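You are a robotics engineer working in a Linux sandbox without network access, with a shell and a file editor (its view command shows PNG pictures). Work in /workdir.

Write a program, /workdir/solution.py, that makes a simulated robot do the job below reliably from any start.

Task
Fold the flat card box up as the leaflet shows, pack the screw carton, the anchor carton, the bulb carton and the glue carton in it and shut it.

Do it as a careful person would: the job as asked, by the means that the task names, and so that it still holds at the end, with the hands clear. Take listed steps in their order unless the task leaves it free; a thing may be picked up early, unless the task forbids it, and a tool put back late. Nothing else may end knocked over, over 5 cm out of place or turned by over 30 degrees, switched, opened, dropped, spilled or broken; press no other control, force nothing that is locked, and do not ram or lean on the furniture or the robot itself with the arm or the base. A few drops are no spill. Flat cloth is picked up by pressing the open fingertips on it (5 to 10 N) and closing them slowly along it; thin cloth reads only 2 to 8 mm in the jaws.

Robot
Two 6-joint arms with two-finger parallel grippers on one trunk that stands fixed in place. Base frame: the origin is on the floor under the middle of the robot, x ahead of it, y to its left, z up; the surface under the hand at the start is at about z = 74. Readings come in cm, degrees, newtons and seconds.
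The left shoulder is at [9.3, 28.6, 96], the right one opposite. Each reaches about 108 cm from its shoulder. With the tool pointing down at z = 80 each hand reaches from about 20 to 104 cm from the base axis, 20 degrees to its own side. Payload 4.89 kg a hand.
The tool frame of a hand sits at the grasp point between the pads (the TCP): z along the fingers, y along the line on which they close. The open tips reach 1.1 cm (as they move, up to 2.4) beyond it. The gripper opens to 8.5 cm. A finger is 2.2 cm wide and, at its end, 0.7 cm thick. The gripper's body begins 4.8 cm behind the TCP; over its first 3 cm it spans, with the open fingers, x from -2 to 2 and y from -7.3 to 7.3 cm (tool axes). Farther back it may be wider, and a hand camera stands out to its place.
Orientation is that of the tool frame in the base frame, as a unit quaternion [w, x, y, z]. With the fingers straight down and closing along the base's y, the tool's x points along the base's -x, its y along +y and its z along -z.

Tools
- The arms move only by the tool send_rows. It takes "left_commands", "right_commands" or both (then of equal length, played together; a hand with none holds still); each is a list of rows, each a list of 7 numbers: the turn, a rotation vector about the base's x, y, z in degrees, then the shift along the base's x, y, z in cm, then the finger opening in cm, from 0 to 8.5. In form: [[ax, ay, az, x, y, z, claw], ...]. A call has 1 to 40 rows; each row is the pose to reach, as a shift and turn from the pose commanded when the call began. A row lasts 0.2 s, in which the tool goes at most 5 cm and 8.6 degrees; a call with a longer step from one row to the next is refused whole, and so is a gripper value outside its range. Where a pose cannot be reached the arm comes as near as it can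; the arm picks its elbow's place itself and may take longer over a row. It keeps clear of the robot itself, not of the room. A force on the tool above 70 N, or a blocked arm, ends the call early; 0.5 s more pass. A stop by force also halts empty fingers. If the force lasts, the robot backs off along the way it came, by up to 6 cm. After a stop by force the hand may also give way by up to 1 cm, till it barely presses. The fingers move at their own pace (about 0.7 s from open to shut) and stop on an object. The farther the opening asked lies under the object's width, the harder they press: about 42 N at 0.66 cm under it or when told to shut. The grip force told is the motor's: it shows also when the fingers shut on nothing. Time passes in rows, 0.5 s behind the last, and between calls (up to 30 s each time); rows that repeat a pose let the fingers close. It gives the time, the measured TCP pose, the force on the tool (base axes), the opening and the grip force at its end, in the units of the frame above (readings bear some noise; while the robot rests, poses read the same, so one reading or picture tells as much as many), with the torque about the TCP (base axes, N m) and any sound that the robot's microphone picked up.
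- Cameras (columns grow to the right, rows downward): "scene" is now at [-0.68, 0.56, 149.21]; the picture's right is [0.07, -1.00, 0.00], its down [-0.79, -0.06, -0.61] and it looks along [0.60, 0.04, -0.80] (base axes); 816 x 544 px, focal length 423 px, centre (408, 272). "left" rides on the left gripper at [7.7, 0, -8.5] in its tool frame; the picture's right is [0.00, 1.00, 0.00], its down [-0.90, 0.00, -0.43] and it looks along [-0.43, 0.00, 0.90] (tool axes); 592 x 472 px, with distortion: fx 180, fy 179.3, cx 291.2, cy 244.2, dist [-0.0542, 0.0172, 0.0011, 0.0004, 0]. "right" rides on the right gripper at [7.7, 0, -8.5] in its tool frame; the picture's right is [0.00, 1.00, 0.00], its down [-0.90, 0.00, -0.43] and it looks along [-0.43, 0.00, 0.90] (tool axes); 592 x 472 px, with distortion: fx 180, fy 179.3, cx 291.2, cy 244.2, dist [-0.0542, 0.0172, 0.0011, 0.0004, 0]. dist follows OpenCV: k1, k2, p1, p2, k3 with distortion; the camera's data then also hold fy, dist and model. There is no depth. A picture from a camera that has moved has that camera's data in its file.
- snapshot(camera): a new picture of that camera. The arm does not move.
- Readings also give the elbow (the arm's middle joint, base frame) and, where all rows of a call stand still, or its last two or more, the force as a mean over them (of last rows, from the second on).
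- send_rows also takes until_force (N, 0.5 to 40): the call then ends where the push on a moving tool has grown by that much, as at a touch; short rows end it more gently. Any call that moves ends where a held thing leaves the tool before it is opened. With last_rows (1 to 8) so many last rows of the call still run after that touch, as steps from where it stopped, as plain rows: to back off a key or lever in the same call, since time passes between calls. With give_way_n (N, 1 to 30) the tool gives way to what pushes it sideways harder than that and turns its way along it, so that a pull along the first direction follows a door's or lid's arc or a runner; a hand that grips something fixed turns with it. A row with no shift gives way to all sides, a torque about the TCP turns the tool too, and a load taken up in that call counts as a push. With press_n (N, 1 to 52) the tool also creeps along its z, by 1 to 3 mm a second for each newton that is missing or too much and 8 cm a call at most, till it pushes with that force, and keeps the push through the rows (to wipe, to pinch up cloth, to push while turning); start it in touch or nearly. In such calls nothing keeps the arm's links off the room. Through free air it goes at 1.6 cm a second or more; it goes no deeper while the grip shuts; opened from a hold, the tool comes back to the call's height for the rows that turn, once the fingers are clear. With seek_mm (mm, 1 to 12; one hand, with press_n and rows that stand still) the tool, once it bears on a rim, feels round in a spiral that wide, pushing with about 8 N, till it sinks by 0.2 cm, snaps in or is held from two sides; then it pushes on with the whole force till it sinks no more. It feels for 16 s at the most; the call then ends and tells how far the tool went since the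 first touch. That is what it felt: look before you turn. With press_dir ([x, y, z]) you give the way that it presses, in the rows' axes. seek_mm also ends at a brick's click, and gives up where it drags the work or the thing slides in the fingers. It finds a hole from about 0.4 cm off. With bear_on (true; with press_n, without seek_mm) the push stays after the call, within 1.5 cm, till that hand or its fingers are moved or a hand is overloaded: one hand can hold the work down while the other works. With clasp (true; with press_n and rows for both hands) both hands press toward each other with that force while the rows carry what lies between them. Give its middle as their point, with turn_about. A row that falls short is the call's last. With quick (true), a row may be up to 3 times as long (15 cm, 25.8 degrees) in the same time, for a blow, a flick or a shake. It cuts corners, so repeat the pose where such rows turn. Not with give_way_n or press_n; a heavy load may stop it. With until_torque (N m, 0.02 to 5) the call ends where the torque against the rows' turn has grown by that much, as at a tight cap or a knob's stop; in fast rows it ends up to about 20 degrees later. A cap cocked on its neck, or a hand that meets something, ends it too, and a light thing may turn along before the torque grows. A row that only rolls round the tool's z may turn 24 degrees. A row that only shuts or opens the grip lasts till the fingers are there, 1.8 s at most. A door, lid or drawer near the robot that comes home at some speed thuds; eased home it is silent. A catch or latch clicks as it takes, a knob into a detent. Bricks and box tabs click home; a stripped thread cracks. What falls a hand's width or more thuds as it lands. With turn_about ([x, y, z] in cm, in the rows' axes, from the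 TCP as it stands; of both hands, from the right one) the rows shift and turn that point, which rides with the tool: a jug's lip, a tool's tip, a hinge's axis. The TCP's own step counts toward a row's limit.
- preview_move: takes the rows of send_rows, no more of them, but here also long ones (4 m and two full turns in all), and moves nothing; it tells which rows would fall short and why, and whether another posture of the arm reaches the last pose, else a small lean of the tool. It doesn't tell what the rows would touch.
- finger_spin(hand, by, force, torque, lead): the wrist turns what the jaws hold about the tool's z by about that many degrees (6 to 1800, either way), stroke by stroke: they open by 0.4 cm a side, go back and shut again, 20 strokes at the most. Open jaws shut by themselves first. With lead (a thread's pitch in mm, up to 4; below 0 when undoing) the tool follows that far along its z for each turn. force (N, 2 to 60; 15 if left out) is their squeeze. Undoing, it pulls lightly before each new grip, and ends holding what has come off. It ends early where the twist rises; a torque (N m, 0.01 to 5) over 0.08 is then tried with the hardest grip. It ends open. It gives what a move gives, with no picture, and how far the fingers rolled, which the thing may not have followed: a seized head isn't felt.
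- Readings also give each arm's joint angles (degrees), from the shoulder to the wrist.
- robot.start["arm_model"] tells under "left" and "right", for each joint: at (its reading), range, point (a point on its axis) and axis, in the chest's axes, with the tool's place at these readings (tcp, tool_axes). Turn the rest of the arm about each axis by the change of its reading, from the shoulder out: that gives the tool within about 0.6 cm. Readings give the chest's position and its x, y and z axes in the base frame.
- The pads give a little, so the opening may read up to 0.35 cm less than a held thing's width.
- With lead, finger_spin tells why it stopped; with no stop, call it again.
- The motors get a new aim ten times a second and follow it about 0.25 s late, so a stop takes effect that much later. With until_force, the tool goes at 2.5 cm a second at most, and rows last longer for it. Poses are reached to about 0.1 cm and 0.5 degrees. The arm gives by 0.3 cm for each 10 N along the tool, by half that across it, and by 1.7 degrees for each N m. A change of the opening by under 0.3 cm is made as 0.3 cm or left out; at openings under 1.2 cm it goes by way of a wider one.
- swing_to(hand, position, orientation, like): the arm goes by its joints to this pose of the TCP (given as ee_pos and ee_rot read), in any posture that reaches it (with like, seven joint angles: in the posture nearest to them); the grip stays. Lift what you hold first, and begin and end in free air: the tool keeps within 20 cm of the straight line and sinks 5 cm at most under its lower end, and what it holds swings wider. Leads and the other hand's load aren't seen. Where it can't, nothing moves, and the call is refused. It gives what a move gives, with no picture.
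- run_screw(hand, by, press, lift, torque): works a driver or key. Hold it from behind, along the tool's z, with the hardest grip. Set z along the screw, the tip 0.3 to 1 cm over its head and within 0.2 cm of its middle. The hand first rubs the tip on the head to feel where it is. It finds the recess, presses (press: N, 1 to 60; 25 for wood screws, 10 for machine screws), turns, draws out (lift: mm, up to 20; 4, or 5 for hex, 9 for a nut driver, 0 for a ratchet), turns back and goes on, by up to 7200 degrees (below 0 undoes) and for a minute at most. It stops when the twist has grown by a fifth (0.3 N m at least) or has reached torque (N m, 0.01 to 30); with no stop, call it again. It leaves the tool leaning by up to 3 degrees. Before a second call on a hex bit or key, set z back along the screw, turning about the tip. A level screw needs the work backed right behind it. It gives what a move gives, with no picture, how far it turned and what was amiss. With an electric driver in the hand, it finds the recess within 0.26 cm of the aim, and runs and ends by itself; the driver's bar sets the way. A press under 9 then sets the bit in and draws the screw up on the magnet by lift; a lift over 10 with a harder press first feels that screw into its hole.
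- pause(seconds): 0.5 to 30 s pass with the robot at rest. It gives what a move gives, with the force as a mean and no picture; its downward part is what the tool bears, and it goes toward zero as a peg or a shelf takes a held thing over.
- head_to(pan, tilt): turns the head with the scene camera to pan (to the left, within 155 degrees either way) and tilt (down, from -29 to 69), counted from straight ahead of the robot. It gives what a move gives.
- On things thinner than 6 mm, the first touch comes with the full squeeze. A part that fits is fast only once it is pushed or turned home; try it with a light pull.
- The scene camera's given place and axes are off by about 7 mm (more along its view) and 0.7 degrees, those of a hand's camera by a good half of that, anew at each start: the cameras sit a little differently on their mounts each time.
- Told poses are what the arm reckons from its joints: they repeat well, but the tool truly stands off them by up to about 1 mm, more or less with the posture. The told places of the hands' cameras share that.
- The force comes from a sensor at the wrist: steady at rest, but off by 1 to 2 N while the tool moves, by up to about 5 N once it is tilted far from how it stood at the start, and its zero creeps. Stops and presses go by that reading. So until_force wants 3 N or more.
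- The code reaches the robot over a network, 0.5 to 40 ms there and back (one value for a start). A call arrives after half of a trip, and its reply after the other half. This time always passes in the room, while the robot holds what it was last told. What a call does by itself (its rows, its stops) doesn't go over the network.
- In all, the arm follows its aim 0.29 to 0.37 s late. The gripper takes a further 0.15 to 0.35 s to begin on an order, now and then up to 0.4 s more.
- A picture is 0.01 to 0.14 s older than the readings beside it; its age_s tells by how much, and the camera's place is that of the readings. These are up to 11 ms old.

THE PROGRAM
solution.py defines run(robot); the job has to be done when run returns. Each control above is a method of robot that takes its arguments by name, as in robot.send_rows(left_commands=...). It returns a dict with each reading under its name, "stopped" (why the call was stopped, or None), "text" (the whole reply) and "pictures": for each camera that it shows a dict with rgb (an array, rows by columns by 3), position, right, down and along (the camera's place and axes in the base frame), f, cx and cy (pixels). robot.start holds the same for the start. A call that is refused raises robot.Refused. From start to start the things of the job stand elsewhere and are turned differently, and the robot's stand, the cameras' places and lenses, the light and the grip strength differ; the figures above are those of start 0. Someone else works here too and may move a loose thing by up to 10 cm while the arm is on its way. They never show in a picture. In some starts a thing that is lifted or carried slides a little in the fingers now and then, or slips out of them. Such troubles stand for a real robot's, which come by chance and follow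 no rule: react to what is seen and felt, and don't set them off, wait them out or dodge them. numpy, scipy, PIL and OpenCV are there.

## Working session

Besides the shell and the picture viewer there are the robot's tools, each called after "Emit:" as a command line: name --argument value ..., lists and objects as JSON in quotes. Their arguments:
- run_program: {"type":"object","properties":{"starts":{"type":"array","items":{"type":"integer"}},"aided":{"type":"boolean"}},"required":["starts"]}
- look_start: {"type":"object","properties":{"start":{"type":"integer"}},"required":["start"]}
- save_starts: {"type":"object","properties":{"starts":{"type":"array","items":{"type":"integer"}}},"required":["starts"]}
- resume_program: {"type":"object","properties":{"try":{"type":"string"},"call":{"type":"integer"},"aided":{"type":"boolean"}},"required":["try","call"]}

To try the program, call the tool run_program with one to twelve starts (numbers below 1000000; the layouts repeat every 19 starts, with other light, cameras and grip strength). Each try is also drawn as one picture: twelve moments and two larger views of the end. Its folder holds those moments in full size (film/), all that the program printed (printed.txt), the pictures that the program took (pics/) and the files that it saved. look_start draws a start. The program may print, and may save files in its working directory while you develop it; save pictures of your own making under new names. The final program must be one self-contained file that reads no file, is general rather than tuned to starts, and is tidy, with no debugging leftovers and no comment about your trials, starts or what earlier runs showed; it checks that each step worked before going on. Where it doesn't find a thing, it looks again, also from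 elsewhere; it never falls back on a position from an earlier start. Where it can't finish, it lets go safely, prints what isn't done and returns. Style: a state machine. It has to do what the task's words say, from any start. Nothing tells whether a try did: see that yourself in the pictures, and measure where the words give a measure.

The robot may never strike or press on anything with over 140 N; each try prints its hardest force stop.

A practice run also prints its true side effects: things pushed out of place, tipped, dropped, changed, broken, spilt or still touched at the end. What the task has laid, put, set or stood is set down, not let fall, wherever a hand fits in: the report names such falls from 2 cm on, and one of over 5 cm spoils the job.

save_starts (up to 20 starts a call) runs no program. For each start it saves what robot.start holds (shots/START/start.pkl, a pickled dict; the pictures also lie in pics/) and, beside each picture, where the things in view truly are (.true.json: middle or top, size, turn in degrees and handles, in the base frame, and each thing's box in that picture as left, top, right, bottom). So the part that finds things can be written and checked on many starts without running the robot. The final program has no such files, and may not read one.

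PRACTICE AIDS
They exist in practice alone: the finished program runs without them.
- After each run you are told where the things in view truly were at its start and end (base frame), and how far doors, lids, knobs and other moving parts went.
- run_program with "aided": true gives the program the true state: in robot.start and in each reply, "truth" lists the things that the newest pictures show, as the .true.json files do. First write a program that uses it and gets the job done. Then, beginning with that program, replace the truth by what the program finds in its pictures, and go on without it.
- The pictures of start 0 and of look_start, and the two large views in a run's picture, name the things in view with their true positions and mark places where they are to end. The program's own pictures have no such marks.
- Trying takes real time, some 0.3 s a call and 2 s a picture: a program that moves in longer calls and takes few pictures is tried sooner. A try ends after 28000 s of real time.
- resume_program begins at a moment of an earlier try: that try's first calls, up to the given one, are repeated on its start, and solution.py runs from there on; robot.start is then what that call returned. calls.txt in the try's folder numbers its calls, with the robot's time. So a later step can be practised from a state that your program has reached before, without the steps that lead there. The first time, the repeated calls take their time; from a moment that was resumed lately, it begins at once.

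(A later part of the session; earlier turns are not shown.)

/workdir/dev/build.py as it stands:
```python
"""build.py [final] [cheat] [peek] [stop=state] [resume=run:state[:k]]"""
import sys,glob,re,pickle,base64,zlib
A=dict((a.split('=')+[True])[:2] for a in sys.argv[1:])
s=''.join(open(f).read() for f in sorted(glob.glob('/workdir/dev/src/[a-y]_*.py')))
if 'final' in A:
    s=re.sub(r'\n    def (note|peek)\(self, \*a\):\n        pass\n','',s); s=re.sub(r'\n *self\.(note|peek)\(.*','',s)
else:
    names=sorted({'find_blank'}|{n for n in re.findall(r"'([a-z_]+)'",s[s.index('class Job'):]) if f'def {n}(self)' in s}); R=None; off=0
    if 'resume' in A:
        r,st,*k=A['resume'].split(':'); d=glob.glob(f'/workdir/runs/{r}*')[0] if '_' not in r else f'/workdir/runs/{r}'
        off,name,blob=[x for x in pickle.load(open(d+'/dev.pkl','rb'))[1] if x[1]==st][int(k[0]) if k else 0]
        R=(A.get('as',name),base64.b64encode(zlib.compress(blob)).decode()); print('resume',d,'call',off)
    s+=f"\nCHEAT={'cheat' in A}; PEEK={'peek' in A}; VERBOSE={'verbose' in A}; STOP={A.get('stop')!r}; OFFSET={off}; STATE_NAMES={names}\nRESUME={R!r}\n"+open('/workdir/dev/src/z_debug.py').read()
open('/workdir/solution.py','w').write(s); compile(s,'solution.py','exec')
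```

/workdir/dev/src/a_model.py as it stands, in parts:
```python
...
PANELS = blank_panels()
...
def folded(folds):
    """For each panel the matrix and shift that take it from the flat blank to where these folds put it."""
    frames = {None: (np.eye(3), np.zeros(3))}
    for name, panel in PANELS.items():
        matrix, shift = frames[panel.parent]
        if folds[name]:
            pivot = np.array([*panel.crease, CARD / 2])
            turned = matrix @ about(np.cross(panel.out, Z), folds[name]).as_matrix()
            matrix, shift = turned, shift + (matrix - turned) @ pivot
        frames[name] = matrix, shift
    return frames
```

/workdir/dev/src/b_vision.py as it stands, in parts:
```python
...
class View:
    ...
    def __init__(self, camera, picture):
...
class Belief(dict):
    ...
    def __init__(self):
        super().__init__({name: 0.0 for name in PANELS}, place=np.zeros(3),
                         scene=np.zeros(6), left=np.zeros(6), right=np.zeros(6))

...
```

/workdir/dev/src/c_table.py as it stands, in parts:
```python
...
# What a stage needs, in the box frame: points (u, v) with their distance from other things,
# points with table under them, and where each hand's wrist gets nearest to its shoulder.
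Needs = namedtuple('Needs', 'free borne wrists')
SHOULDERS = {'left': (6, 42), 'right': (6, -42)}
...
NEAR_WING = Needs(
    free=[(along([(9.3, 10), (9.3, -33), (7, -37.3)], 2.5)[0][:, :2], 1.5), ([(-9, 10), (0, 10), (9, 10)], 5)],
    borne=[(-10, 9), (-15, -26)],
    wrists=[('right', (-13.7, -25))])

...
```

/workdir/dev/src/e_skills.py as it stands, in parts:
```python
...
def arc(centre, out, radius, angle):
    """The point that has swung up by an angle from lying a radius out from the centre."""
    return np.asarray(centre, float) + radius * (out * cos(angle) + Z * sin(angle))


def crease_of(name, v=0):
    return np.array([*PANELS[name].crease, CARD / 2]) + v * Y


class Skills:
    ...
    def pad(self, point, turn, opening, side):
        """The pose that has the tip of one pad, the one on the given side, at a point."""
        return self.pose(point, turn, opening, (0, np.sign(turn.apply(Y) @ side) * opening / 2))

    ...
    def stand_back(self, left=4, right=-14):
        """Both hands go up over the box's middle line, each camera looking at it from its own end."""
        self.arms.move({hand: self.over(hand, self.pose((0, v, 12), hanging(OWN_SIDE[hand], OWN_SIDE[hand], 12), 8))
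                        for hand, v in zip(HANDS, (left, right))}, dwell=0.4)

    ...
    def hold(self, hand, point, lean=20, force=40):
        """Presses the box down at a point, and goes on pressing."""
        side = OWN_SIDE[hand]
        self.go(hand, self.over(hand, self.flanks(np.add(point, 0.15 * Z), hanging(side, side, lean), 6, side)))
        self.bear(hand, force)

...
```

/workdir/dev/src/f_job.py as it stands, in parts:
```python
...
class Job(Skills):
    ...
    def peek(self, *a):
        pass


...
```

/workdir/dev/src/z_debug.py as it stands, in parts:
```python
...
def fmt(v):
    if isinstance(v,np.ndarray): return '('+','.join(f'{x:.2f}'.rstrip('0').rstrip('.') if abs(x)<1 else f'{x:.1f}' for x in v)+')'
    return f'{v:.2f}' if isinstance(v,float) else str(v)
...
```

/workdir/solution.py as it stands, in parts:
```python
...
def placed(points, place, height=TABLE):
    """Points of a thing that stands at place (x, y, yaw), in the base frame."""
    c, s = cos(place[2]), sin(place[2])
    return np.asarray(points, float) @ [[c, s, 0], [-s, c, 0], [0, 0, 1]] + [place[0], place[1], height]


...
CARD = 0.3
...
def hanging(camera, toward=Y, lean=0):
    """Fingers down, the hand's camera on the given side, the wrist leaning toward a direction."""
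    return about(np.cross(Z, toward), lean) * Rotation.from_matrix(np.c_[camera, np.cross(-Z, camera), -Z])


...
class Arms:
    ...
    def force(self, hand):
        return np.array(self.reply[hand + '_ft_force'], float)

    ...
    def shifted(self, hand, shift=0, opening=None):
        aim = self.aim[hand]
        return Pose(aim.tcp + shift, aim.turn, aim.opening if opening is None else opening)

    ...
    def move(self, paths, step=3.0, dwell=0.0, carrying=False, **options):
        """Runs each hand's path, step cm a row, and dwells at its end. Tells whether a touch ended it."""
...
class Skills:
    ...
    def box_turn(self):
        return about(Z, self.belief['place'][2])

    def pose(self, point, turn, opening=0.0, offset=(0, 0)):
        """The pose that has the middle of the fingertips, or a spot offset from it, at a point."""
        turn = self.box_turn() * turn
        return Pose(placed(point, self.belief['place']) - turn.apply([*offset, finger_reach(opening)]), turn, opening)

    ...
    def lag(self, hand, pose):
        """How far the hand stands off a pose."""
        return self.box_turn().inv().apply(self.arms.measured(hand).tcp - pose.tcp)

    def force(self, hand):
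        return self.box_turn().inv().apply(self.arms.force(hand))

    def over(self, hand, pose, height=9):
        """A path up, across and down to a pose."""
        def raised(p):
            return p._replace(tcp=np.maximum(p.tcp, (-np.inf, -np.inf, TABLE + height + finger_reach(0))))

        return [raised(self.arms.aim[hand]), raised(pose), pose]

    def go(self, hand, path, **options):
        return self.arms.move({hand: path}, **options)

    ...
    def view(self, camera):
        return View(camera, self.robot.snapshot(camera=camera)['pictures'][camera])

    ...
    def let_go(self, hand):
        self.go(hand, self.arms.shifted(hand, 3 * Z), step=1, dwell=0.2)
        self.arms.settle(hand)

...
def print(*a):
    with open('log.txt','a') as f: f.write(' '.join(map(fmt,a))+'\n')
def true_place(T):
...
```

```bash
cd /workdir/dev; mkdir -p x; python - <<'E'
s=open('build.py').read()
s=s.replace("open('/workdir/solution.py','w')","if 'exp' in A: s+='\\n'+open(f\"/workdir/dev/x/{A['exp']}.py\").read()+'\\nJob.exp=exp\\n'\nopen('/workdir/solution.py','w')")
s=s.replace("R=(A.get('as',name),","R=(A.get('as','exp' if 'exp' in A else name),")
open('build.py','w').write(s)
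E
cat > x/drag.py <<'E'
def exp(s):
    def truth():
        s.robot.T={}; s.view('left'); s.view('right'); p=true_place(s.robot.T); d=p-s.belief['place']; s.belief['place']=p; d[:2]=placed([*d[:2],0],(0,0,-p[2]))[:2]; return d
    s.arms.move({'left': s.over('left', s.pose((0, 24, 14), hanging(Y, Y, 12), 8)),'right': s.over('right', s.pose((0, -16, 10), hanging(-X),8))})
    truth()
    k=1
    for tag,turn,w,f in (('w8',hanging(-X),8,7),('w8',hanging(-X),8,20),('w0',hanging(-X),0,7),('w0',hanging(-X),0,20),('w5',hanging(-X),5,20),('flank',hanging(-Y,-Y,20),6,20),('pad',hanging(-X,-Y,-12),6,10)):
        k=-k
        p=s.pose((0,-4,CARD+(0.15 if tag[0]=='w' else 0.8)),turn,w)
        s.go('right',s.over('right',p,3),dwell=0.4); f0=s.force('right')
        s.go('right', s.arms.shifted('right'), dwell=1.4, press_n=f,press_dir=[0,0,-1]); f1=s.force('right')-f0; z=s.lag('right',p)
        s.go('right', s.arms.shifted('right',s.box_turn().apply((0,2*k,0))), step=0.3, dwell=0.4,press_n=f,press_dir=[0,0,-1]); f2=s.force('right')-f0; d=truth()
        s.go('right', s.arms.shifted('right',s.box_turn().apply((2*k,0,0))), step=0.3, dwell=0.4,press_n=f,press_dir=[0,0,-1]); f3=s.force('right')-f0
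        print(tag,f,'z',z[2],'w',s.arms.reply['right_width'],f0,f1,'v:',f2,d,'u:',f3,truth())
        s.let_go('right')
E
python build.py cheat resume=037_start3:make_room exp=drag
```

```text
resume /workdir/runs/037_start3 call 20
```

Emit:
resume_program --try "037_start3" --call 20 --aided true

```text
start 3: the program ran to its end; ended at 131 s after 70 calls; force stops 0; side effects: none; picture: runs/038_start3/film.png
truly, at the start (base frame, cm): flat card box middle [54.8, -14.4, 74.1], turned 141.0 degrees; screw carton middle [48.7, 28.8, 75.9], turned 47.0 degrees; flat card box inside top [54.7, -14.6, 74.3], turned 141.0 degrees; anchor carton middle [54.2, 24.2, 75.9], turned 50.0 degrees; bulb carton middle [59.7, 19.6, 76.2], turned 53.0 degrees; glue carton middle [65.3, 15.0, 75.8], turned 47.0 degrees; goods board middle [57.0, 21.9, 74.4], turned 50.0 degrees; flat card box left side middle [63.9, -21.9, 74.1], turned to 0.0 degrees (shut 90.0, open 0.0); flat card box front wall middle [62.5, -5.0, 74.1], turned to -0.0 degrees (shut 90.0, open 0.0); flat card box wall top middle [64.4, -2.7, 74.1], turned to -0.0 degrees (shut 90.0, open 0.0); flat card box left front ear middle [71.6, -12.4, 74.1], turned to -0.0 degrees (shut 90.0, open 0.0); flat card box inner wall middle [66.2, -0.5, 74.1], turned to 0.0 degrees (shut 90.0, open 0.0); flat card box right side middle [45.7, -7.0, 74.1], turned to 0.0 degrees (shut 90.0, open 0.0); flat card box back wall middle [47.1, -23.9, 74.1], turned to -0.0 degrees (shut 90.0, open 0.0); box leaflet middle [85.3, -3.9, 87.3], turned -93.0 degrees; flat card box right front ear middle [53.5, 2.4, 74.1], turned to -0.0 degrees (shut 90.0, open 0.0)
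truly, at the end (base frame, cm): flat card box middle [52.6, -14.0, 74.2], turned 141.0 degrees; screw carton middle [48.7, 28.8, 75.9], turned 47.0 degrees; flat card box inside top [52.5, -14.1, 74.3], turned 141.0 degrees; anchor carton middle [54.2, 24.2, 75.9], turned 50.0 degrees; bulb carton middle [59.7, 19.6, 76.2], turned 53.0 degrees; glue carton middle [65.3, 15.0, 75.8], turned 47.0 degrees; flat card box back wall middle [45.0, -23.5, 74.2], turned to 0.0 degrees (shut 90.0, open 0.0); flat card box right side middle [43.5, -6.7, 74.2], turned to 0.0 degrees (shut 90.0, open 0.0); flat card box left side middle [61.8, -21.3, 74.2], turned to 0.0 degrees (shut 90.0, open 0.0); flat card box right back ear middle [35.9, -16.2, 74.2], turned to 0.1 degrees (shut 90.0, open 0.0); flat card box left back ear middle [54.2, -30.8, 74.2], turned to 0.1 degrees (shut 90.0, open 0.0); flat card box front wall middle [60.3, -4.4, 74.2], turned to 0.1 degrees (shut 90.0, open 0.0); flat card box inner wall middle [63.9, 0.0, 74.2], turned to -0.0 degrees (shut 90.0, open 0.0); box leaflet middle [85.3, -3.9, 87.3], turned -93.0 degrees; flat card box wall top middle [62.1, -2.2, 74.2], turned to -0.0 degrees (shut 90.0, open 0.0); flat card box right front ear middle [51.2, 2.9, 74.2], turned to 0.0 degrees (shut 90.0, open 0.0)
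truly, parts that move: flat card box left side turns from 90 (shut) to 0 (open) degrees: 0 at the start, 0 to 0 on the way, 0 at the end; flat card box front wall turns from 90 (shut) to 0 (open) degrees: -0 at the start, -0 to 0.2 on the way, 0.1 at the end; flat card box wall top turns from 90 (shut) to 0 (open) degrees: -0 at the start, -0 to -0 on the way, -0 at the end; flat card box left front ear turns from 90 (shut) to 0 (open) degrees: -0 at the start, -0 to -0 on the way, 0 at the end; flat card box inner wall turns from 90 (shut) to 0 (open) degrees: 0 at the start, 0 to 0 on the way, -0 at the end; flat card box right side turns from 90 (shut) to 0 (open) degrees: 0 at the start, 0 to 0 on the way, 0 at the end; flat card box back wall turns from 90 (shut) to 0 (open) degrees: -0 at the start, -0 to -0 on the way, 0 at the end; flat card box right front ear turns from 90 (shut) to 0 (open) degrees: -0 at the start, -0 to -0 on the way, 0 at the end
```

```bash
/workdir/dev/L
```

```text
08:19:11
##### 038_start3
w8 7 z -0.15 w 8.08 (-0.6,-0.37,1.4) (-0.65,-0.15,5.4) v: (-0.94,3.4,5.9) (0.07,-1.3,0.03) u: (2.9,0.28,5.5) (-1.8,-0.14,0.22)
w8 20 z -0.33 w 8.48 (-0.65,-0.15,0) (-4.0,-1.9,20.4) v: (1.1,-7.6,19.4) (0.13,1.4,-0.12) u: (-7.3,-1.6,16.7) (1.6,0.53,-0.1)
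w0 7 z -0.14 w 0.00 (-0.15,-0.77,0.4) (-0.64,-1.4,5.4) v: (-1.1,2.8,4.7) (0.11,-1.6,0.1) u: (2.0,0.22,5.6) (-1.5,-0,0.46)
w0 20 z -0.17 w 0.00 (-0.23,-0.83,0.6) (-2.4,-3.7,17.8) v: (-0.63,-7.0,18.4) (0.04,1.6,0.09) u: (-7.3,-0.11,17.0) (1.6,0.27,-0.31)
w5 20 z -0.23 w 5.25 (-0.89,-0.33,0.8) (-2.2,-0.84,19.7) v: (-0.41,6.9,19.2) (0.17,-1.1,-0.02) u: (7.1,0.32,19.0) (-1.7,-0.34,-0.1)
flank 20 z -0.55 w 6.28 (-1.0,-0.82,-0.2) (-2.2,-1.9,21.0) v: (-0.44,-8.3,20.0) (-0.21,1.5,0.33) u: (-6.0,-1.8,21.8) (0.97,0.27,-0.32)
pad 10 z -0.27 w 6.15 (-0.87,-0.19,1) (-1,2.0,7.9) v: (-0.39,3.8,8.0) (0.22,-1.2,-0.1) u: (1.5,1.9,4.4) (-1.7,-0.87,0.43)
END #90 t=131
```

```bash
cd /workdir/dev; cat > x/lift.py <<'E'
def exp(s):
    s.stand_back(); hand='right'; name=('side',-1); out=PANELS[name].out; crease=crease_of(name,-3); foot=crease*(1,1,0)
    s.hold('left',(2,6,CARD)); s.peek('held')
    turn,opening=hanging(-Y,out,9),7.5
    def at(radius,height,swing=0): return s.pad(arc(foot+height*Z,out,radius,swing),turn,opening,out)
    s.go(hand,s.over(hand,at(5.95,0.6)),dwell=0.4); s.peek('over')
    s.go(hand,at(5.95,-0.6),step=0.12,until_force=4); h=s.lag(hand,at(5.95,0))[2]-0.06; s.peek(f'down {h:.2f}')
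    for r in (0,-0.3,-0.6,-0.9,-1.15):
        p=at(5.15+r,h); s.go(hand,p,step=0.2,dwell=0.4); s.peek(f'r{r} {fmt(s.lag(hand,p))}')
    for t in (5,10,20,30,40,50,60):
        p=at(5.15+r,h,t); s.go(hand,p,step=0.2,dwell=0.4); s.peek(f't{t} {fmt(s.lag(hand,p))}')
E
python build.py cheat peek resume=037_start6:fold_sides exp=lift
```

```text
resume /workdir/runs/037_start6 call 38
```

Emit:
resume_program --try "037_start6" --call 38 --aided true

```text
start 6: the program ran to its end; ended at 112 s after 47 calls; force stops 0; side effects: kit box is still touched; kit box right side is still touched; picture: runs/039_start6/film.png
truly, at the start (base frame, cm): flat card box middle [42.0, -18.3, 74.1], turned 167.0 degrees; screw carton middle [51.3, 18.3, 75.9], turned -111.0 degrees; flat card box inside top [42.0, -18.4, 74.3], turned 167.0 degrees; anchor carton middle [44.4, 20.6, 75.9], turned -108.0 degrees; bulb carton middle [37.6, 22.8, 76.2], turned -105.0 degrees; glue carton middle [30.8, 25.1, 75.8], turned -111.0 degrees; box leaflet middle [68.5, -22.6, 87.3], turned -94.0 degrees; flat card box left front ear middle [56.3, -9.0, 74.1], turned to -0.0 degrees (shut 90.0, open 0.0); flat card box left side middle [53.5, -21.0, 74.1], turned to 0.0 degrees (shut 90.0, open 0.0); flat card box front wall middle [44.9, -6.4, 74.1], turned to -0.0 degrees (shut 90.0, open 0.0); flat card box wall top middle [45.5, -3.6, 74.1], turned to -0.0 degrees (shut 90.0, open 0.0); flat card box inner wall middle [46.2, -0.8, 74.1], turned to 0.0 degrees (shut 90.0, open 0.0); flat card box left back ear middle [50.6, -32.8, 74.1], turned to 0.0 degrees (shut 90.0, open 0.0); goods board middle [41.0, 21.7, 74.4], turned -108.0 degrees; flat card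 box back wall middle [39.2, -30.2, 74.1], turned to -0.0 degrees (shut 90.0, open 0.0); flat card box right front ear middle [33.5, -3.7, 74.1], turned to -0.0 degrees (shut 90.0, open 0.0)
truly, at the end (base frame, cm): flat card box middle [40.9, -10.7, 74.1], turned 175.0 degrees; flat card box inside top [40.9, -10.8, 74.3], turned 175.0 degrees; anchor carton middle [44.4, 20.6, 75.9], turned -108.0 degrees; bulb carton middle [37.6, 22.8, 76.2], turned -105.0 degrees; glue carton middle [30.8, 25.1, 75.8], turned -111.0 degrees; flat card box right side middle [30.0, -9.7, 76.0], turned to 45.4 degrees (shut 90.0, open 0.0); flat card box front wall middle [42.0, 1.5, 74.2], turned to 0.1 degrees (shut 90.0, open 0.0); flat card box wall top middle [42.3, 4.4, 74.2], turned to -0.0 degrees (shut 90.0, open 0.0); flat card box right back ear middle [28.9, -21.8, 76.0], turned to 0.0 degrees (shut 90.0, open 0.0); flat card box left side middle [52.6, -11.7, 74.2], turned to 0.0 degrees (shut 90.0, open 0.0); flat card box left front ear middle [53.7, 0.5, 74.2], turned to 0.0 degrees (shut 90.0, open 0.0); flat card box inner wall middle [42.5, 7.2, 74.2], turned to -0.0 degrees (shut 90.0, open 0.0); flat card box back wall middle [39.8, -22.8, 74.1], turned to 0.0 degrees (shut 90.0, open 0.0); flat card box right front ear middle [31.1, 2.5, 76.0], turned to 0.1 degrees (shut 90.0, open 0.0); flat card box left back ear middle [51.4, -23.8, 74.2], turned to 0.0 degrees (shut 90.0, open 0.0); flat card box right lid wing middle [28.0, -33.8, 74.2], turned to 0.0 degrees (shut 90.0, open 0.0)
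truly, parts that move: flat card box left front ear turns from 90 (shut) to 0 (open) degrees: -0 at the start, -0 to -0 on the way, 0 at the end; flat card box left side turns from 90 (shut) to 0 (open) degrees: 0 at the start, 0 to 0 on the way, 0 at the end; flat card box front wall turns from 90 (shut) to 0 (open) degrees: -0 at the start, -0 to 0.1 on the way, 0.1 at the end; flat card box wall top turns from 90 (shut) to 0 (open) degrees: -0 at the start, -0 to -0 on the way, -0 at the end; flat card box inner wall turns from 90 (shut) to 0 (open) degrees: 0 at the start, 0 to 0 on the way, -0 at the end; flat card box left back ear turns from 90 (shut) to 0 (open) degrees: 0 at the start, 0 to 0 on the way, 0 at the end; flat card box back wall turns from 90 (shut) to 0 (open) degrees: -0 at the start, -0 to -0 on the way, 0 at the end; flat card box right front ear turns from 90 (shut) to 0 (open) degrees: -0 at the start, -0 to 0.1 on the way, 0.1 at the end
```

```bash
/workdir/dev/L
```

```text
08:22:02
##### 039_start6
  . held #43 L (-5.0,1.0,39.0) 6.62 R (-0,0,-0) 7.92  off(0.05,0.06,0.11)
  . over #46 L (-6.0,1.0,39.0) 6.70 R (-0,0,0) 7.60  off(0.05,0.06,0.11)
  . down 0.02 #49 L (-5.0,1.0,39.0) 6.70 R (0,1.0,0) 7.60  off(0.05,0.06,0.11)
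  . r0 (-0.05,-0.04,0) #52 L (-5.0,1.0,39.0) 6.70 R (-3.0,0,3.0) 7.67  off(0.05,0.06,0.11)
  . r-0.3 (-0.09,0,0.04) #55 L (-5.0,1.0,39.0) 6.70 R (-4.0,0,4.0) 7.56  off(0.05,0.06,0.11)
  . r-0.6 (-0.3,-0.01,0.01) #58 L (-5.0,1.0,39.0) 6.62 R (-9.0,2.0,3.0) 7.63  off(0.05,0.04,0.25)
  . r-0.9 (-0.24,-0.1,-0.01) #61 L (-6.0,3.0,39.0) 6.73 R (-9.0,-0,1.0) 7.78  off(0.33,0.09,0.56)
  . r-1.15 (-0.41,-0.11,-0.04) #64 L (-4.0,4.0,39.0) 6.59 R (-13.0,-1.0,2.0) 7.81  off(0.35,0.05,0.87)
  . t5 (-0.34,-0.11,-0.18) #67 L (-4.0,2.0,38.0) 6.77 R (-12.0,-4.0,-0) 7.78 S-=2 off(0.45,0.05,0.87)
  . t10 (-0.37,-0.11,-0.22) #70 L (-3.0,1.0,38.0) 6.73 R (-12.0,-4.0,-2.0) 7.78 S-=6 off(0.45,0.05,0.87)
  . t20 (-0.37,-0.12,-0.17) #73 L (-4.0,4.0,40.0) 6.59 R (-12.0,-4.0,-2.0) 7.78 S-=14 off(0.45,0.05,0.87)
  . t30 (-0.39,-0.13,-0.17) #76 L (-4.0,2.0,40.0) 6.70 R (-12.0,-3.0,-2.0) 7.78 S-=21 off(0.55,0.06,0.87)
  . t40 (-0.43,-0.12,-0.13) #79 L (-4.0,2.0,39.0) 6.62 R (-13.0,-4.0,1.0) 7.85 S-=29 off(0.55,0.06,0.87)
  . t50 (-0.44,-0.1,0.01) #82 L (-4.0,2.0,39.0) 6.62 R (-14.0,-5.0,4.0) 7.88 S-=37 off(0.55,0.06,0.87)
  . t60 (-0.43,-0.11,0.09) #85 L (-3.0,2.0,39.0) 6.62 R (-15.0,-5.0,8.0) 7.96 S-=45 off(0.55,0.06,0.87)
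END #85 t=112
```

```bash
cd /workdir/dev; python - <<'E'
import re
def sub(f,a,b,cnt=1):
    s=open(f).read(); assert a in s,(f,a); open(f,'w').write(s.replace(a,b,cnt))
sub('src/a_model.py','''        frames[name] = matrix, shift
    return frames
''','''        frames[name] = matrix, shift
    level, origin = frames[folds['lying on']]
    return {name: (level.T @ matrix, level.T @ (shift - origin)) for name, (matrix, shift) in frames.items()}
''')
sub('src/b_vision.py',"super().__init__({name: 0.0 for name in PANELS}, place","super().__init__({'lying on': 'floor', **{name: 0.0 for name in PANELS}}, place")
sub('src/c_table.py',"""# points with table under them, and where each hand's wrist gets nearest to its shoulder.
Needs = namedtuple('Needs', 'free borne wrists')""","""# points with table under them, and where each hand's wrist gets nearest to its shoulder.
Needs = namedtuple('Needs', 'free borne wrists')""")
sub('src/c_table.py',"""([(-9, 10), (0, 10), (9, 10)], 5)],""","""([(-9, 10), (0, 10), (9, 10)], 5),
          ([(0, -39)], 3)],""")
sub('src/c_table.py',"wrists=[('right', (-13.7, -25))])","wrists=[('right', (-13.7, -25)), ('right', (0, -38))])")
E
cat t2.py | head -40; grep -h -E "rest|up |vert|45|tuck|^ *(8|16|0|off|free)" /workdir/runs/03[0-3]*/printed.txt | cut -c1-220 | head -50
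```

```text
from vt import *
M=(.4,.4,.4,.5,.5,.5); ims=[]
for s in (3,5,16):
    D=pickle.load(open(f'../runs/035_start{s}/views.pkl','rb')); tr=sum([d[3] for d in D],[]); tp=true_place(tr); T={t['name']:t for t in tr}
    V=[View(c,p) for t,c,p,_ in D]
    B=Belief(); B['place']=tp+(.8,-.8,1)
    n,sd=B.fit(V[:-2],{'place':(1,1,2),'right':M,'left':M,'scene':np.multiply(M,2)},(14,8,4,3)); bd=TopView(V[0],B).find_board(); print(s,n,'err',B['place']-tp,bd,T['goods board']['centre'])
    for v in (V[0],V[-4],V[-2],V[-1]):
        o=v.camera; im=np.ascontiguousarray(v.picture['rgb'][:,:,::-1]); t=time.time()
        for k,col in zip(CARTONS,((255,0,0),(0,255,255),(0,0,255),(0,255,0))):
            f=find_carton(v,B[v.camera],k,lambda p:74+0.9*covers(BOARD,bd,placed((0,0,0),p))); c=T[k+' carton']; im[carton_colour(v,k)]=col
            o+=' | '+(f"{f.place[:2]-c['centre'][:2]} {(f.place[2]-c['yaw']+90)%180-90:.0f} h{f.size[2]} m{f.miss:.2f}" if f else '-')
        print(o,'%.1fs'%(time.time()-t)); ims.append(im[:,:592])
tile([ims[i] for i in (0,2,3,4,6,7,8,10,11)],3)
```

```bash
cd /workdir/runs; ls 033* 032* 031* 030*| head -40; for r in 030 031 032 033; do echo == $r; cat ${r}*/log.txt 2>/dev/null | cut -c1-200 | tail -22; done
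```

```text
030_start0:
calls.txt
film
film.png
log.txt
pics
printed.txt
solution.py

031_start0:
calls.txt
film
film.png
log.txt
pics
printed.txt
solution.py

032_start0:
calls.txt
film
film.png
log.txt
pics
printed.txt
solution.py

033_start0:
calls.txt
film
film.png
log.txt
pics
printed.txt
solution.py
== 030
in #2 t=305 L(-0.02,9.40,2.19)F(-0.0,2.7,0.2) R(-0.00,-30.39,3.18)F(0.1,-2.8,0.8) LS=91 RS=91 LFE=90 FW=90 WT=78 IW=102 LW=93 RW=94 LF=102 box[-0.   0.   0.2] y-174 t0
arc14 #5 t=307 L(-0.03,9.37,2.18)F(0.3,1.9,0.0) R(-0.03,-29.88,6.09)F(0.2,-1.3,0.6) LS=91 RS=91 LFE=90 RFE=90 FW=90 WT=78 IW=102 LID=5 LW=93 RW=94 LF=101 box[-0.   0.   0.2] y-174 t0
arc40 #8 t=310 L(-0.03,9.33,2.19)F(-0.0,-0.3,-0.2) R(-0.02,-25.09,15.28)F(0.2,-0.0,0.5) LS=91 RS=91 LFE=90 RFE=90 FW=90 WT=78 IW=102 LID=1 LW=93 RW=94 LF=67 box[-0.   0.   0.2] y-174 t0
arc70 #11 t=312 L(-0.03,9.34,2.18)F(-0.3,-0.2,-0.2) R(-0.01,-15.30,22.15)F(0.1,-0.0,0.8) LS=91 RS=91 RFE=90 LBE=87 RBE=88 FW=90 WT=78 IW=102 BW=-1 RW=94 box[-0.   0.   0.2] y-174 t0
arc90 #14 t=315 L(-0.03,9.34,2.18)F(-0.1,-0.1,0.0) R(-0.02,-7.40,23.61)F(0.1,-0.0,0.1) LS=91 RS=91 RFE=90 LBE=87 RBE=88 FW=90 WT=78 IW=102 BW=-1 RW=94 box[-0.   0.   0.2] y-174 t0
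arc102 #17 t=319 L(-0.03,9.33,2.18)F(-0.2,-0.3,-0.2) R(-0.06,-2.54,23.12)F(0.1,-0.1,0.4) LS=91 RS=91 LBE=87 RBE=88 FW=90 WT=78 IW=102 BW=-1 RW=94 box[-0.   0.   0.2] y-174 t0
back #20 t=322 L(-0.03,9.33,2.18)F(-0.0,-0.1,-0.3) R(-0.10,-22.18,18.25)F(0.1,0.2,0.7) LS=91 RS=91 RFE=90 LBE=87 RBE=88 FW=90 WT=78 IW=102 LW=93 RW=94 box[-0.   0.   0.2] y-174 t0
rest #23 t=324 L(-0.03,9.31,2.18)F(-0.2,-0.3,0.0) R(-0.07,-26.21,21.19)F(0.7,0.1,0.3) LS=91 RS=91 RFE=90 LBE=87 RBE=88 FW=90 WT=78 IW=102 BW=-1 LF=67 box[-0.   0.   0.2] y-174 t0
== 031
in 0.27 #3 t=306 L(-0.03,9.36,2.18)F(0.1,1.2,0.4) R(-0.04,-33.70,2.60)F(0.1,-0.8,1.3) LS=91 RS=91 LFE=90 FW=90 WT=78 IW=102 LW=93 RW=94 LF=75 box[-0.   0.   0.2] y-174 t0
up 0.27 #6 t=312 L(-0.01,9.35,2.17)F(-0.6,1.1,-0.1) R(-0.06,-18.22,23.56)F(0.5,-1.5,-1.4) LS=91 RS=91 LBE=88 RBE=88 FW=90 WT=78 IW=102 BW=54 LID=14 LW=93 RW=94 LF=52 box[ 0.  -0.   0.2] y-174 t0
rest #11 t=318 L(-0.03,9.34,2.18)F(-0.5,0.1,0.1) R(-0.07,-27.48,23.07)F(-0.0,-0.4,-1.2) LS=91 RS=91 RFE=90 LBE=87 RBE=88 FW=90 WT=78 IW=102 RW=94 LF=63 box[ 0.  -0.   0.2] y-174 t0
   ! 327.7 ['heard: click, click']
hold #16 t=328 L(0.05,8.30,5.97)F(-0.0,2.9,14.8) R(-0.09,-27.48,23.07)F(0.3,-0.4,-1.1) LS=91 RS=91 RFE=90 LBE=87 RBE=88 FW=90 WT=81 IW=98 RW=94 LF=63 box[ 0.  -0.   0.1] y-174 t0
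behind #19 t=331 L(0.05,8.31,5.97)F(-0.2,2.4,14.6) R(-0.09,-32.34,5.77)F(0.5,0.2,2.2) LS=91 RS=91 RFE=90 FW=90 WT=81 IW=98 LW=93 RW=94 LF=63 box[ 0.  -0.   0.1] y-174 t0
vert #23 t=334 L(0.05,8.31,5.97)F(-0.1,2.8,14.7) R(-0.10,-12.35,19.25)F(0.1,0.5,2.0) LS=91 RS=91 LBE=87 RBE=88 FW=90 WT=82 IW=98 LW=93 RW=94 box[-0.   0.1  0.1] y-174 t0
45 #27 t=336 L(0.05,8.30,5.97)F(-0.2,2.4,14.6) R(-0.08,-7.52,7.96)F(0.7,0.6,2.1) LS=91 RS=91 RFE=90 LBE=87 RBE=88 FW=90 WT=82 IW=98 BW=16 box[-0.   0.1  0.1] y-174 t0
27 #31 t=338 L(0.05,8.30,5.97)F(-0.1,2.3,14.8) R(-0.12,-7.13,5.78)F(0.5,0.4,2.2) LS=91 RS=91 RFE=90 LBE=87 RBE=88 FW=90 WT=82 IW=98 BW=16 box[0.1 0.1 0.1] y-174 t0
== 032
under #2 t=323 L(-0.04,9.41,2.18)F(-0.1,2.4,0.5) R(0.02,-31.54,2.21)F(0.5,-2.9,1.9) LS=91 RS=91 LBE=87 RBE=88 FW=90 WT=78 IW=102 BW=15 LW=93 RW=94 LF=63 box[-0.   0.1  0.2] y-174 t0
50 #5 t=326 L(-0.04,9.32,2.20)F(0.0,0.5,0.2) R(0.01,-24.14,15.68)F(-0.1,0.0,1.0) LS=91 RS=91 LBE=88 RBE=88 FW=90 WT=78 IW=102 BW=44 LID=8 LW=93 RW=94 LF=63 box[ 0.  -0.   0.3] y-174 t1
up #8 t=333 L(-0.04,9.31,2.19)F(-0.2,0.8,-0.3) R(0.01,-6.31,20.14)F(0.6,-0.7,1.2) LS=91 RS=91 LBE=90 RBE=90 FW=90 WT=78 IW=102 BW=90 LID=15 LW=93 RW=94 LF=63 box[ 0.  -0.   0.3] y-174 t1
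rest #11 t=336 L(-0.04,9.32,2.18)F(-0.1,-0.2,-0.3) R(-0.02,-28.82,10.08)F(0.3,0.5,1.2) LS=91 RS=91 LBE=87 RBE=88 FW=90 WT=78 IW=103 BW=37 LID=2 LW=93 RW=94 LF=63 box[-0.   0.   0.2] y-174 t0
   ! 345.4 ['heard: click, click']
hold #16 t=345 L(0.04,8.31,5.93)F(-2.4,0.5,23.9) R(-0.05,-28.82,10.11)F(0.3,0.7,1.1) LS=91 RS=91 LBE=87 RBE=88 FW=90 WT=86 BW=37 LID=2 LW=93 RW=94 LF=63 box[-0.   0.   0.2] y-174 t0
behind #19 t=350 L(0.03,8.30,5.90)F(-2.2,-0.3,23.8) R(-0.03,-31.13,8.60)F(0.2,-0.0,2.1) LS=91 RS=91 LBE=87 RBE=88 FW=89 WT=90 BW=37 LID=2 LW=93 RW=94 LF=63 box[-0.   0.   0.2] y-174 t0
vert #23 t=353 L(0.05,8.32,5.88)F(-2.3,0.5,24.1) R(-0.11,-12.47,19.39)F(0.2,-0.0,1.6) LS=91 RS=91 LBE=89 RBE=89 FW=90 WT=90 BW=85 LID=9 LW=93 RW=94 LF=63 box[ 0.  -0.   0.2] y-174 t0
45 #27 t=355 L(0.03,8.31,5.87)F(-2.3,0.6,24.1) R(-0.05,-7.64,8.13)F(0.7,-0.3,3.7) LS=91 RS=91 LBE=90 RBE=90 FW=90 WT=92 BW=90 LID=43 LW=93 RW=94 LF=63 box[ 0.  -0.   0.1] y-174 t0
27 #31 t=356 L(0.03,8.31,5.88)F(-2.4,0.5,24.0) R(0.03,-7.27,5.91)F(1.7,-1.5,3.8) LS=91 RS=91 LBE=90 RBE=90 FW=90 WT=92 BW=90 LID=60 LW=93 RW=94 LF=63 box[ 0.  -0.   0.1] y-174 t0
== 033
free #5 t=359 L(-0.03,13.98,8.86)F(0.2,2.0,0.1) R(-0.01,-7.64,8.09)F(0.3,-0.3,3.2) LS=91 RS=91 LBE=90 RBE=90 FW=90 WT=92 IW=88 BW=90 LID=40 LW=93 RW=94 LF=63 box[0.  0.7 0.1] y-174 t0
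16 #9 t=361 L(-0.03,13.96,8.85)F(0.2,2.1,-0.1) R(0.07,-6.92,5.46)F(-0.2,0.1,3.4) LS=91 RS=91 LBE=90 RBE=90 FW=90 WT=92 BW=90 LID=69 LW=93 RW=94 LF=63 box[0.  1.  0.1] y-174 t0
tuck #13 t=365 L(-0.00,9.19,7.02)F(0.6,4.6,0.0) R(0.08,-6.95,5.46)F(0.2,-1.6,3.0) LS=91 RS=91 RBE=90 FW=90 WT=92 BW=89 LID=72 LW=93 RW=94 LF=112 box[0.  0.7 0.1] y-174 t0
8 #17 t=367 L(-0.03,9.20,6.92)F(0.2,5.0,-2.9) R(0.08,-6.84,5.37)F(-1.5,-1.1,10.9) LS=91 RS=91 RBE=89 FW=90 WT=92 BW=86 LID=80 LW=93 RW=94 LF=113 box[0.  0.7 0.1] y-174 t0
off #21 t=368 L(-0.00,11.96,8.41)F(-0.1,2.4,-0.6) R(0.08,-6.83,5.03)F(0.4,-1.0,4.1) LS=91 RS=91 RBE=90 FW=89 WT=92 BW=88 LID=83 LW=93 RW=94 LF=92 box[0.  0.7 0.1] y-174 t0
0 #25 t=370 L(-0.00,11.95,8.41)F(-0.1,2.4,-0.7) R(0.11,-6.76,4.65)F(0.4,-0.2,2.2) LS=91 RS=91 RBE=90 FW=89 WT=92 BW=89 LID=89 LW=93 RW=94 LF=90 box[0.  0.8 0.1] y-174 t0
press #30 t=374 L(0.01,5.98,5.38)F(0.0,2.4,0.6) R(0.08,-6.73,4.59)F(0.1,0.2,0.7) LS=91 RS=91 RFE=90 RBE=90 FW=90 WT=92 IW=88 BW=89 LID=93 RW=94 LF=87 box[0.  0.8 0.1] y-174 t0
held #34 t=381 L(0.01,5.98,5.38)F(0.2,2.8,0.0) R(0.08,-6.73,4.59)F(0.2,0.2,0.5) LS=91 RS=91 RFE=90 RBE=90 FW=90 WT=92 IW=88 BW=88 LID=94 RW=94 LF=85 box[0.  0.8 0.2] y-174 t0
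roff #38 t=382 L(0.00,5.97,5.38)F(0.1,2.5,0.0) R(0.04,-9.76,9.64)F(0.6,0.5,0.6) LS=91 RS=91 FW=90 WT=92 IW=88 BW=88 LID=94 RW=94 LF=85 box[0.  0.8 0.2] y-174 t0
loff #42 t=384 L(0.01,8.96,10.34)F(0.1,2.3,-0.3) R(0.05,-9.75,9.63)F(0.3,0.5,0.3) LS=91 RS=91 FW=90 WT=92 IW=88 BW=88 LID=94 RW=94 LF=85 box[0.  0.8 0.2] y-174 t0
later #45 t=384 L(0.01,8.96,10.34)F(0.1,2.3,-0.3) R(0.05,-9.75,9.63)F(0.3,0.5,0.3) LS=91 RS=91 FW=90 WT=92 IW=88 BW=88 LID=94 RW=94 LF=85 box[0.  0.8 0.2] y-174 t0
```

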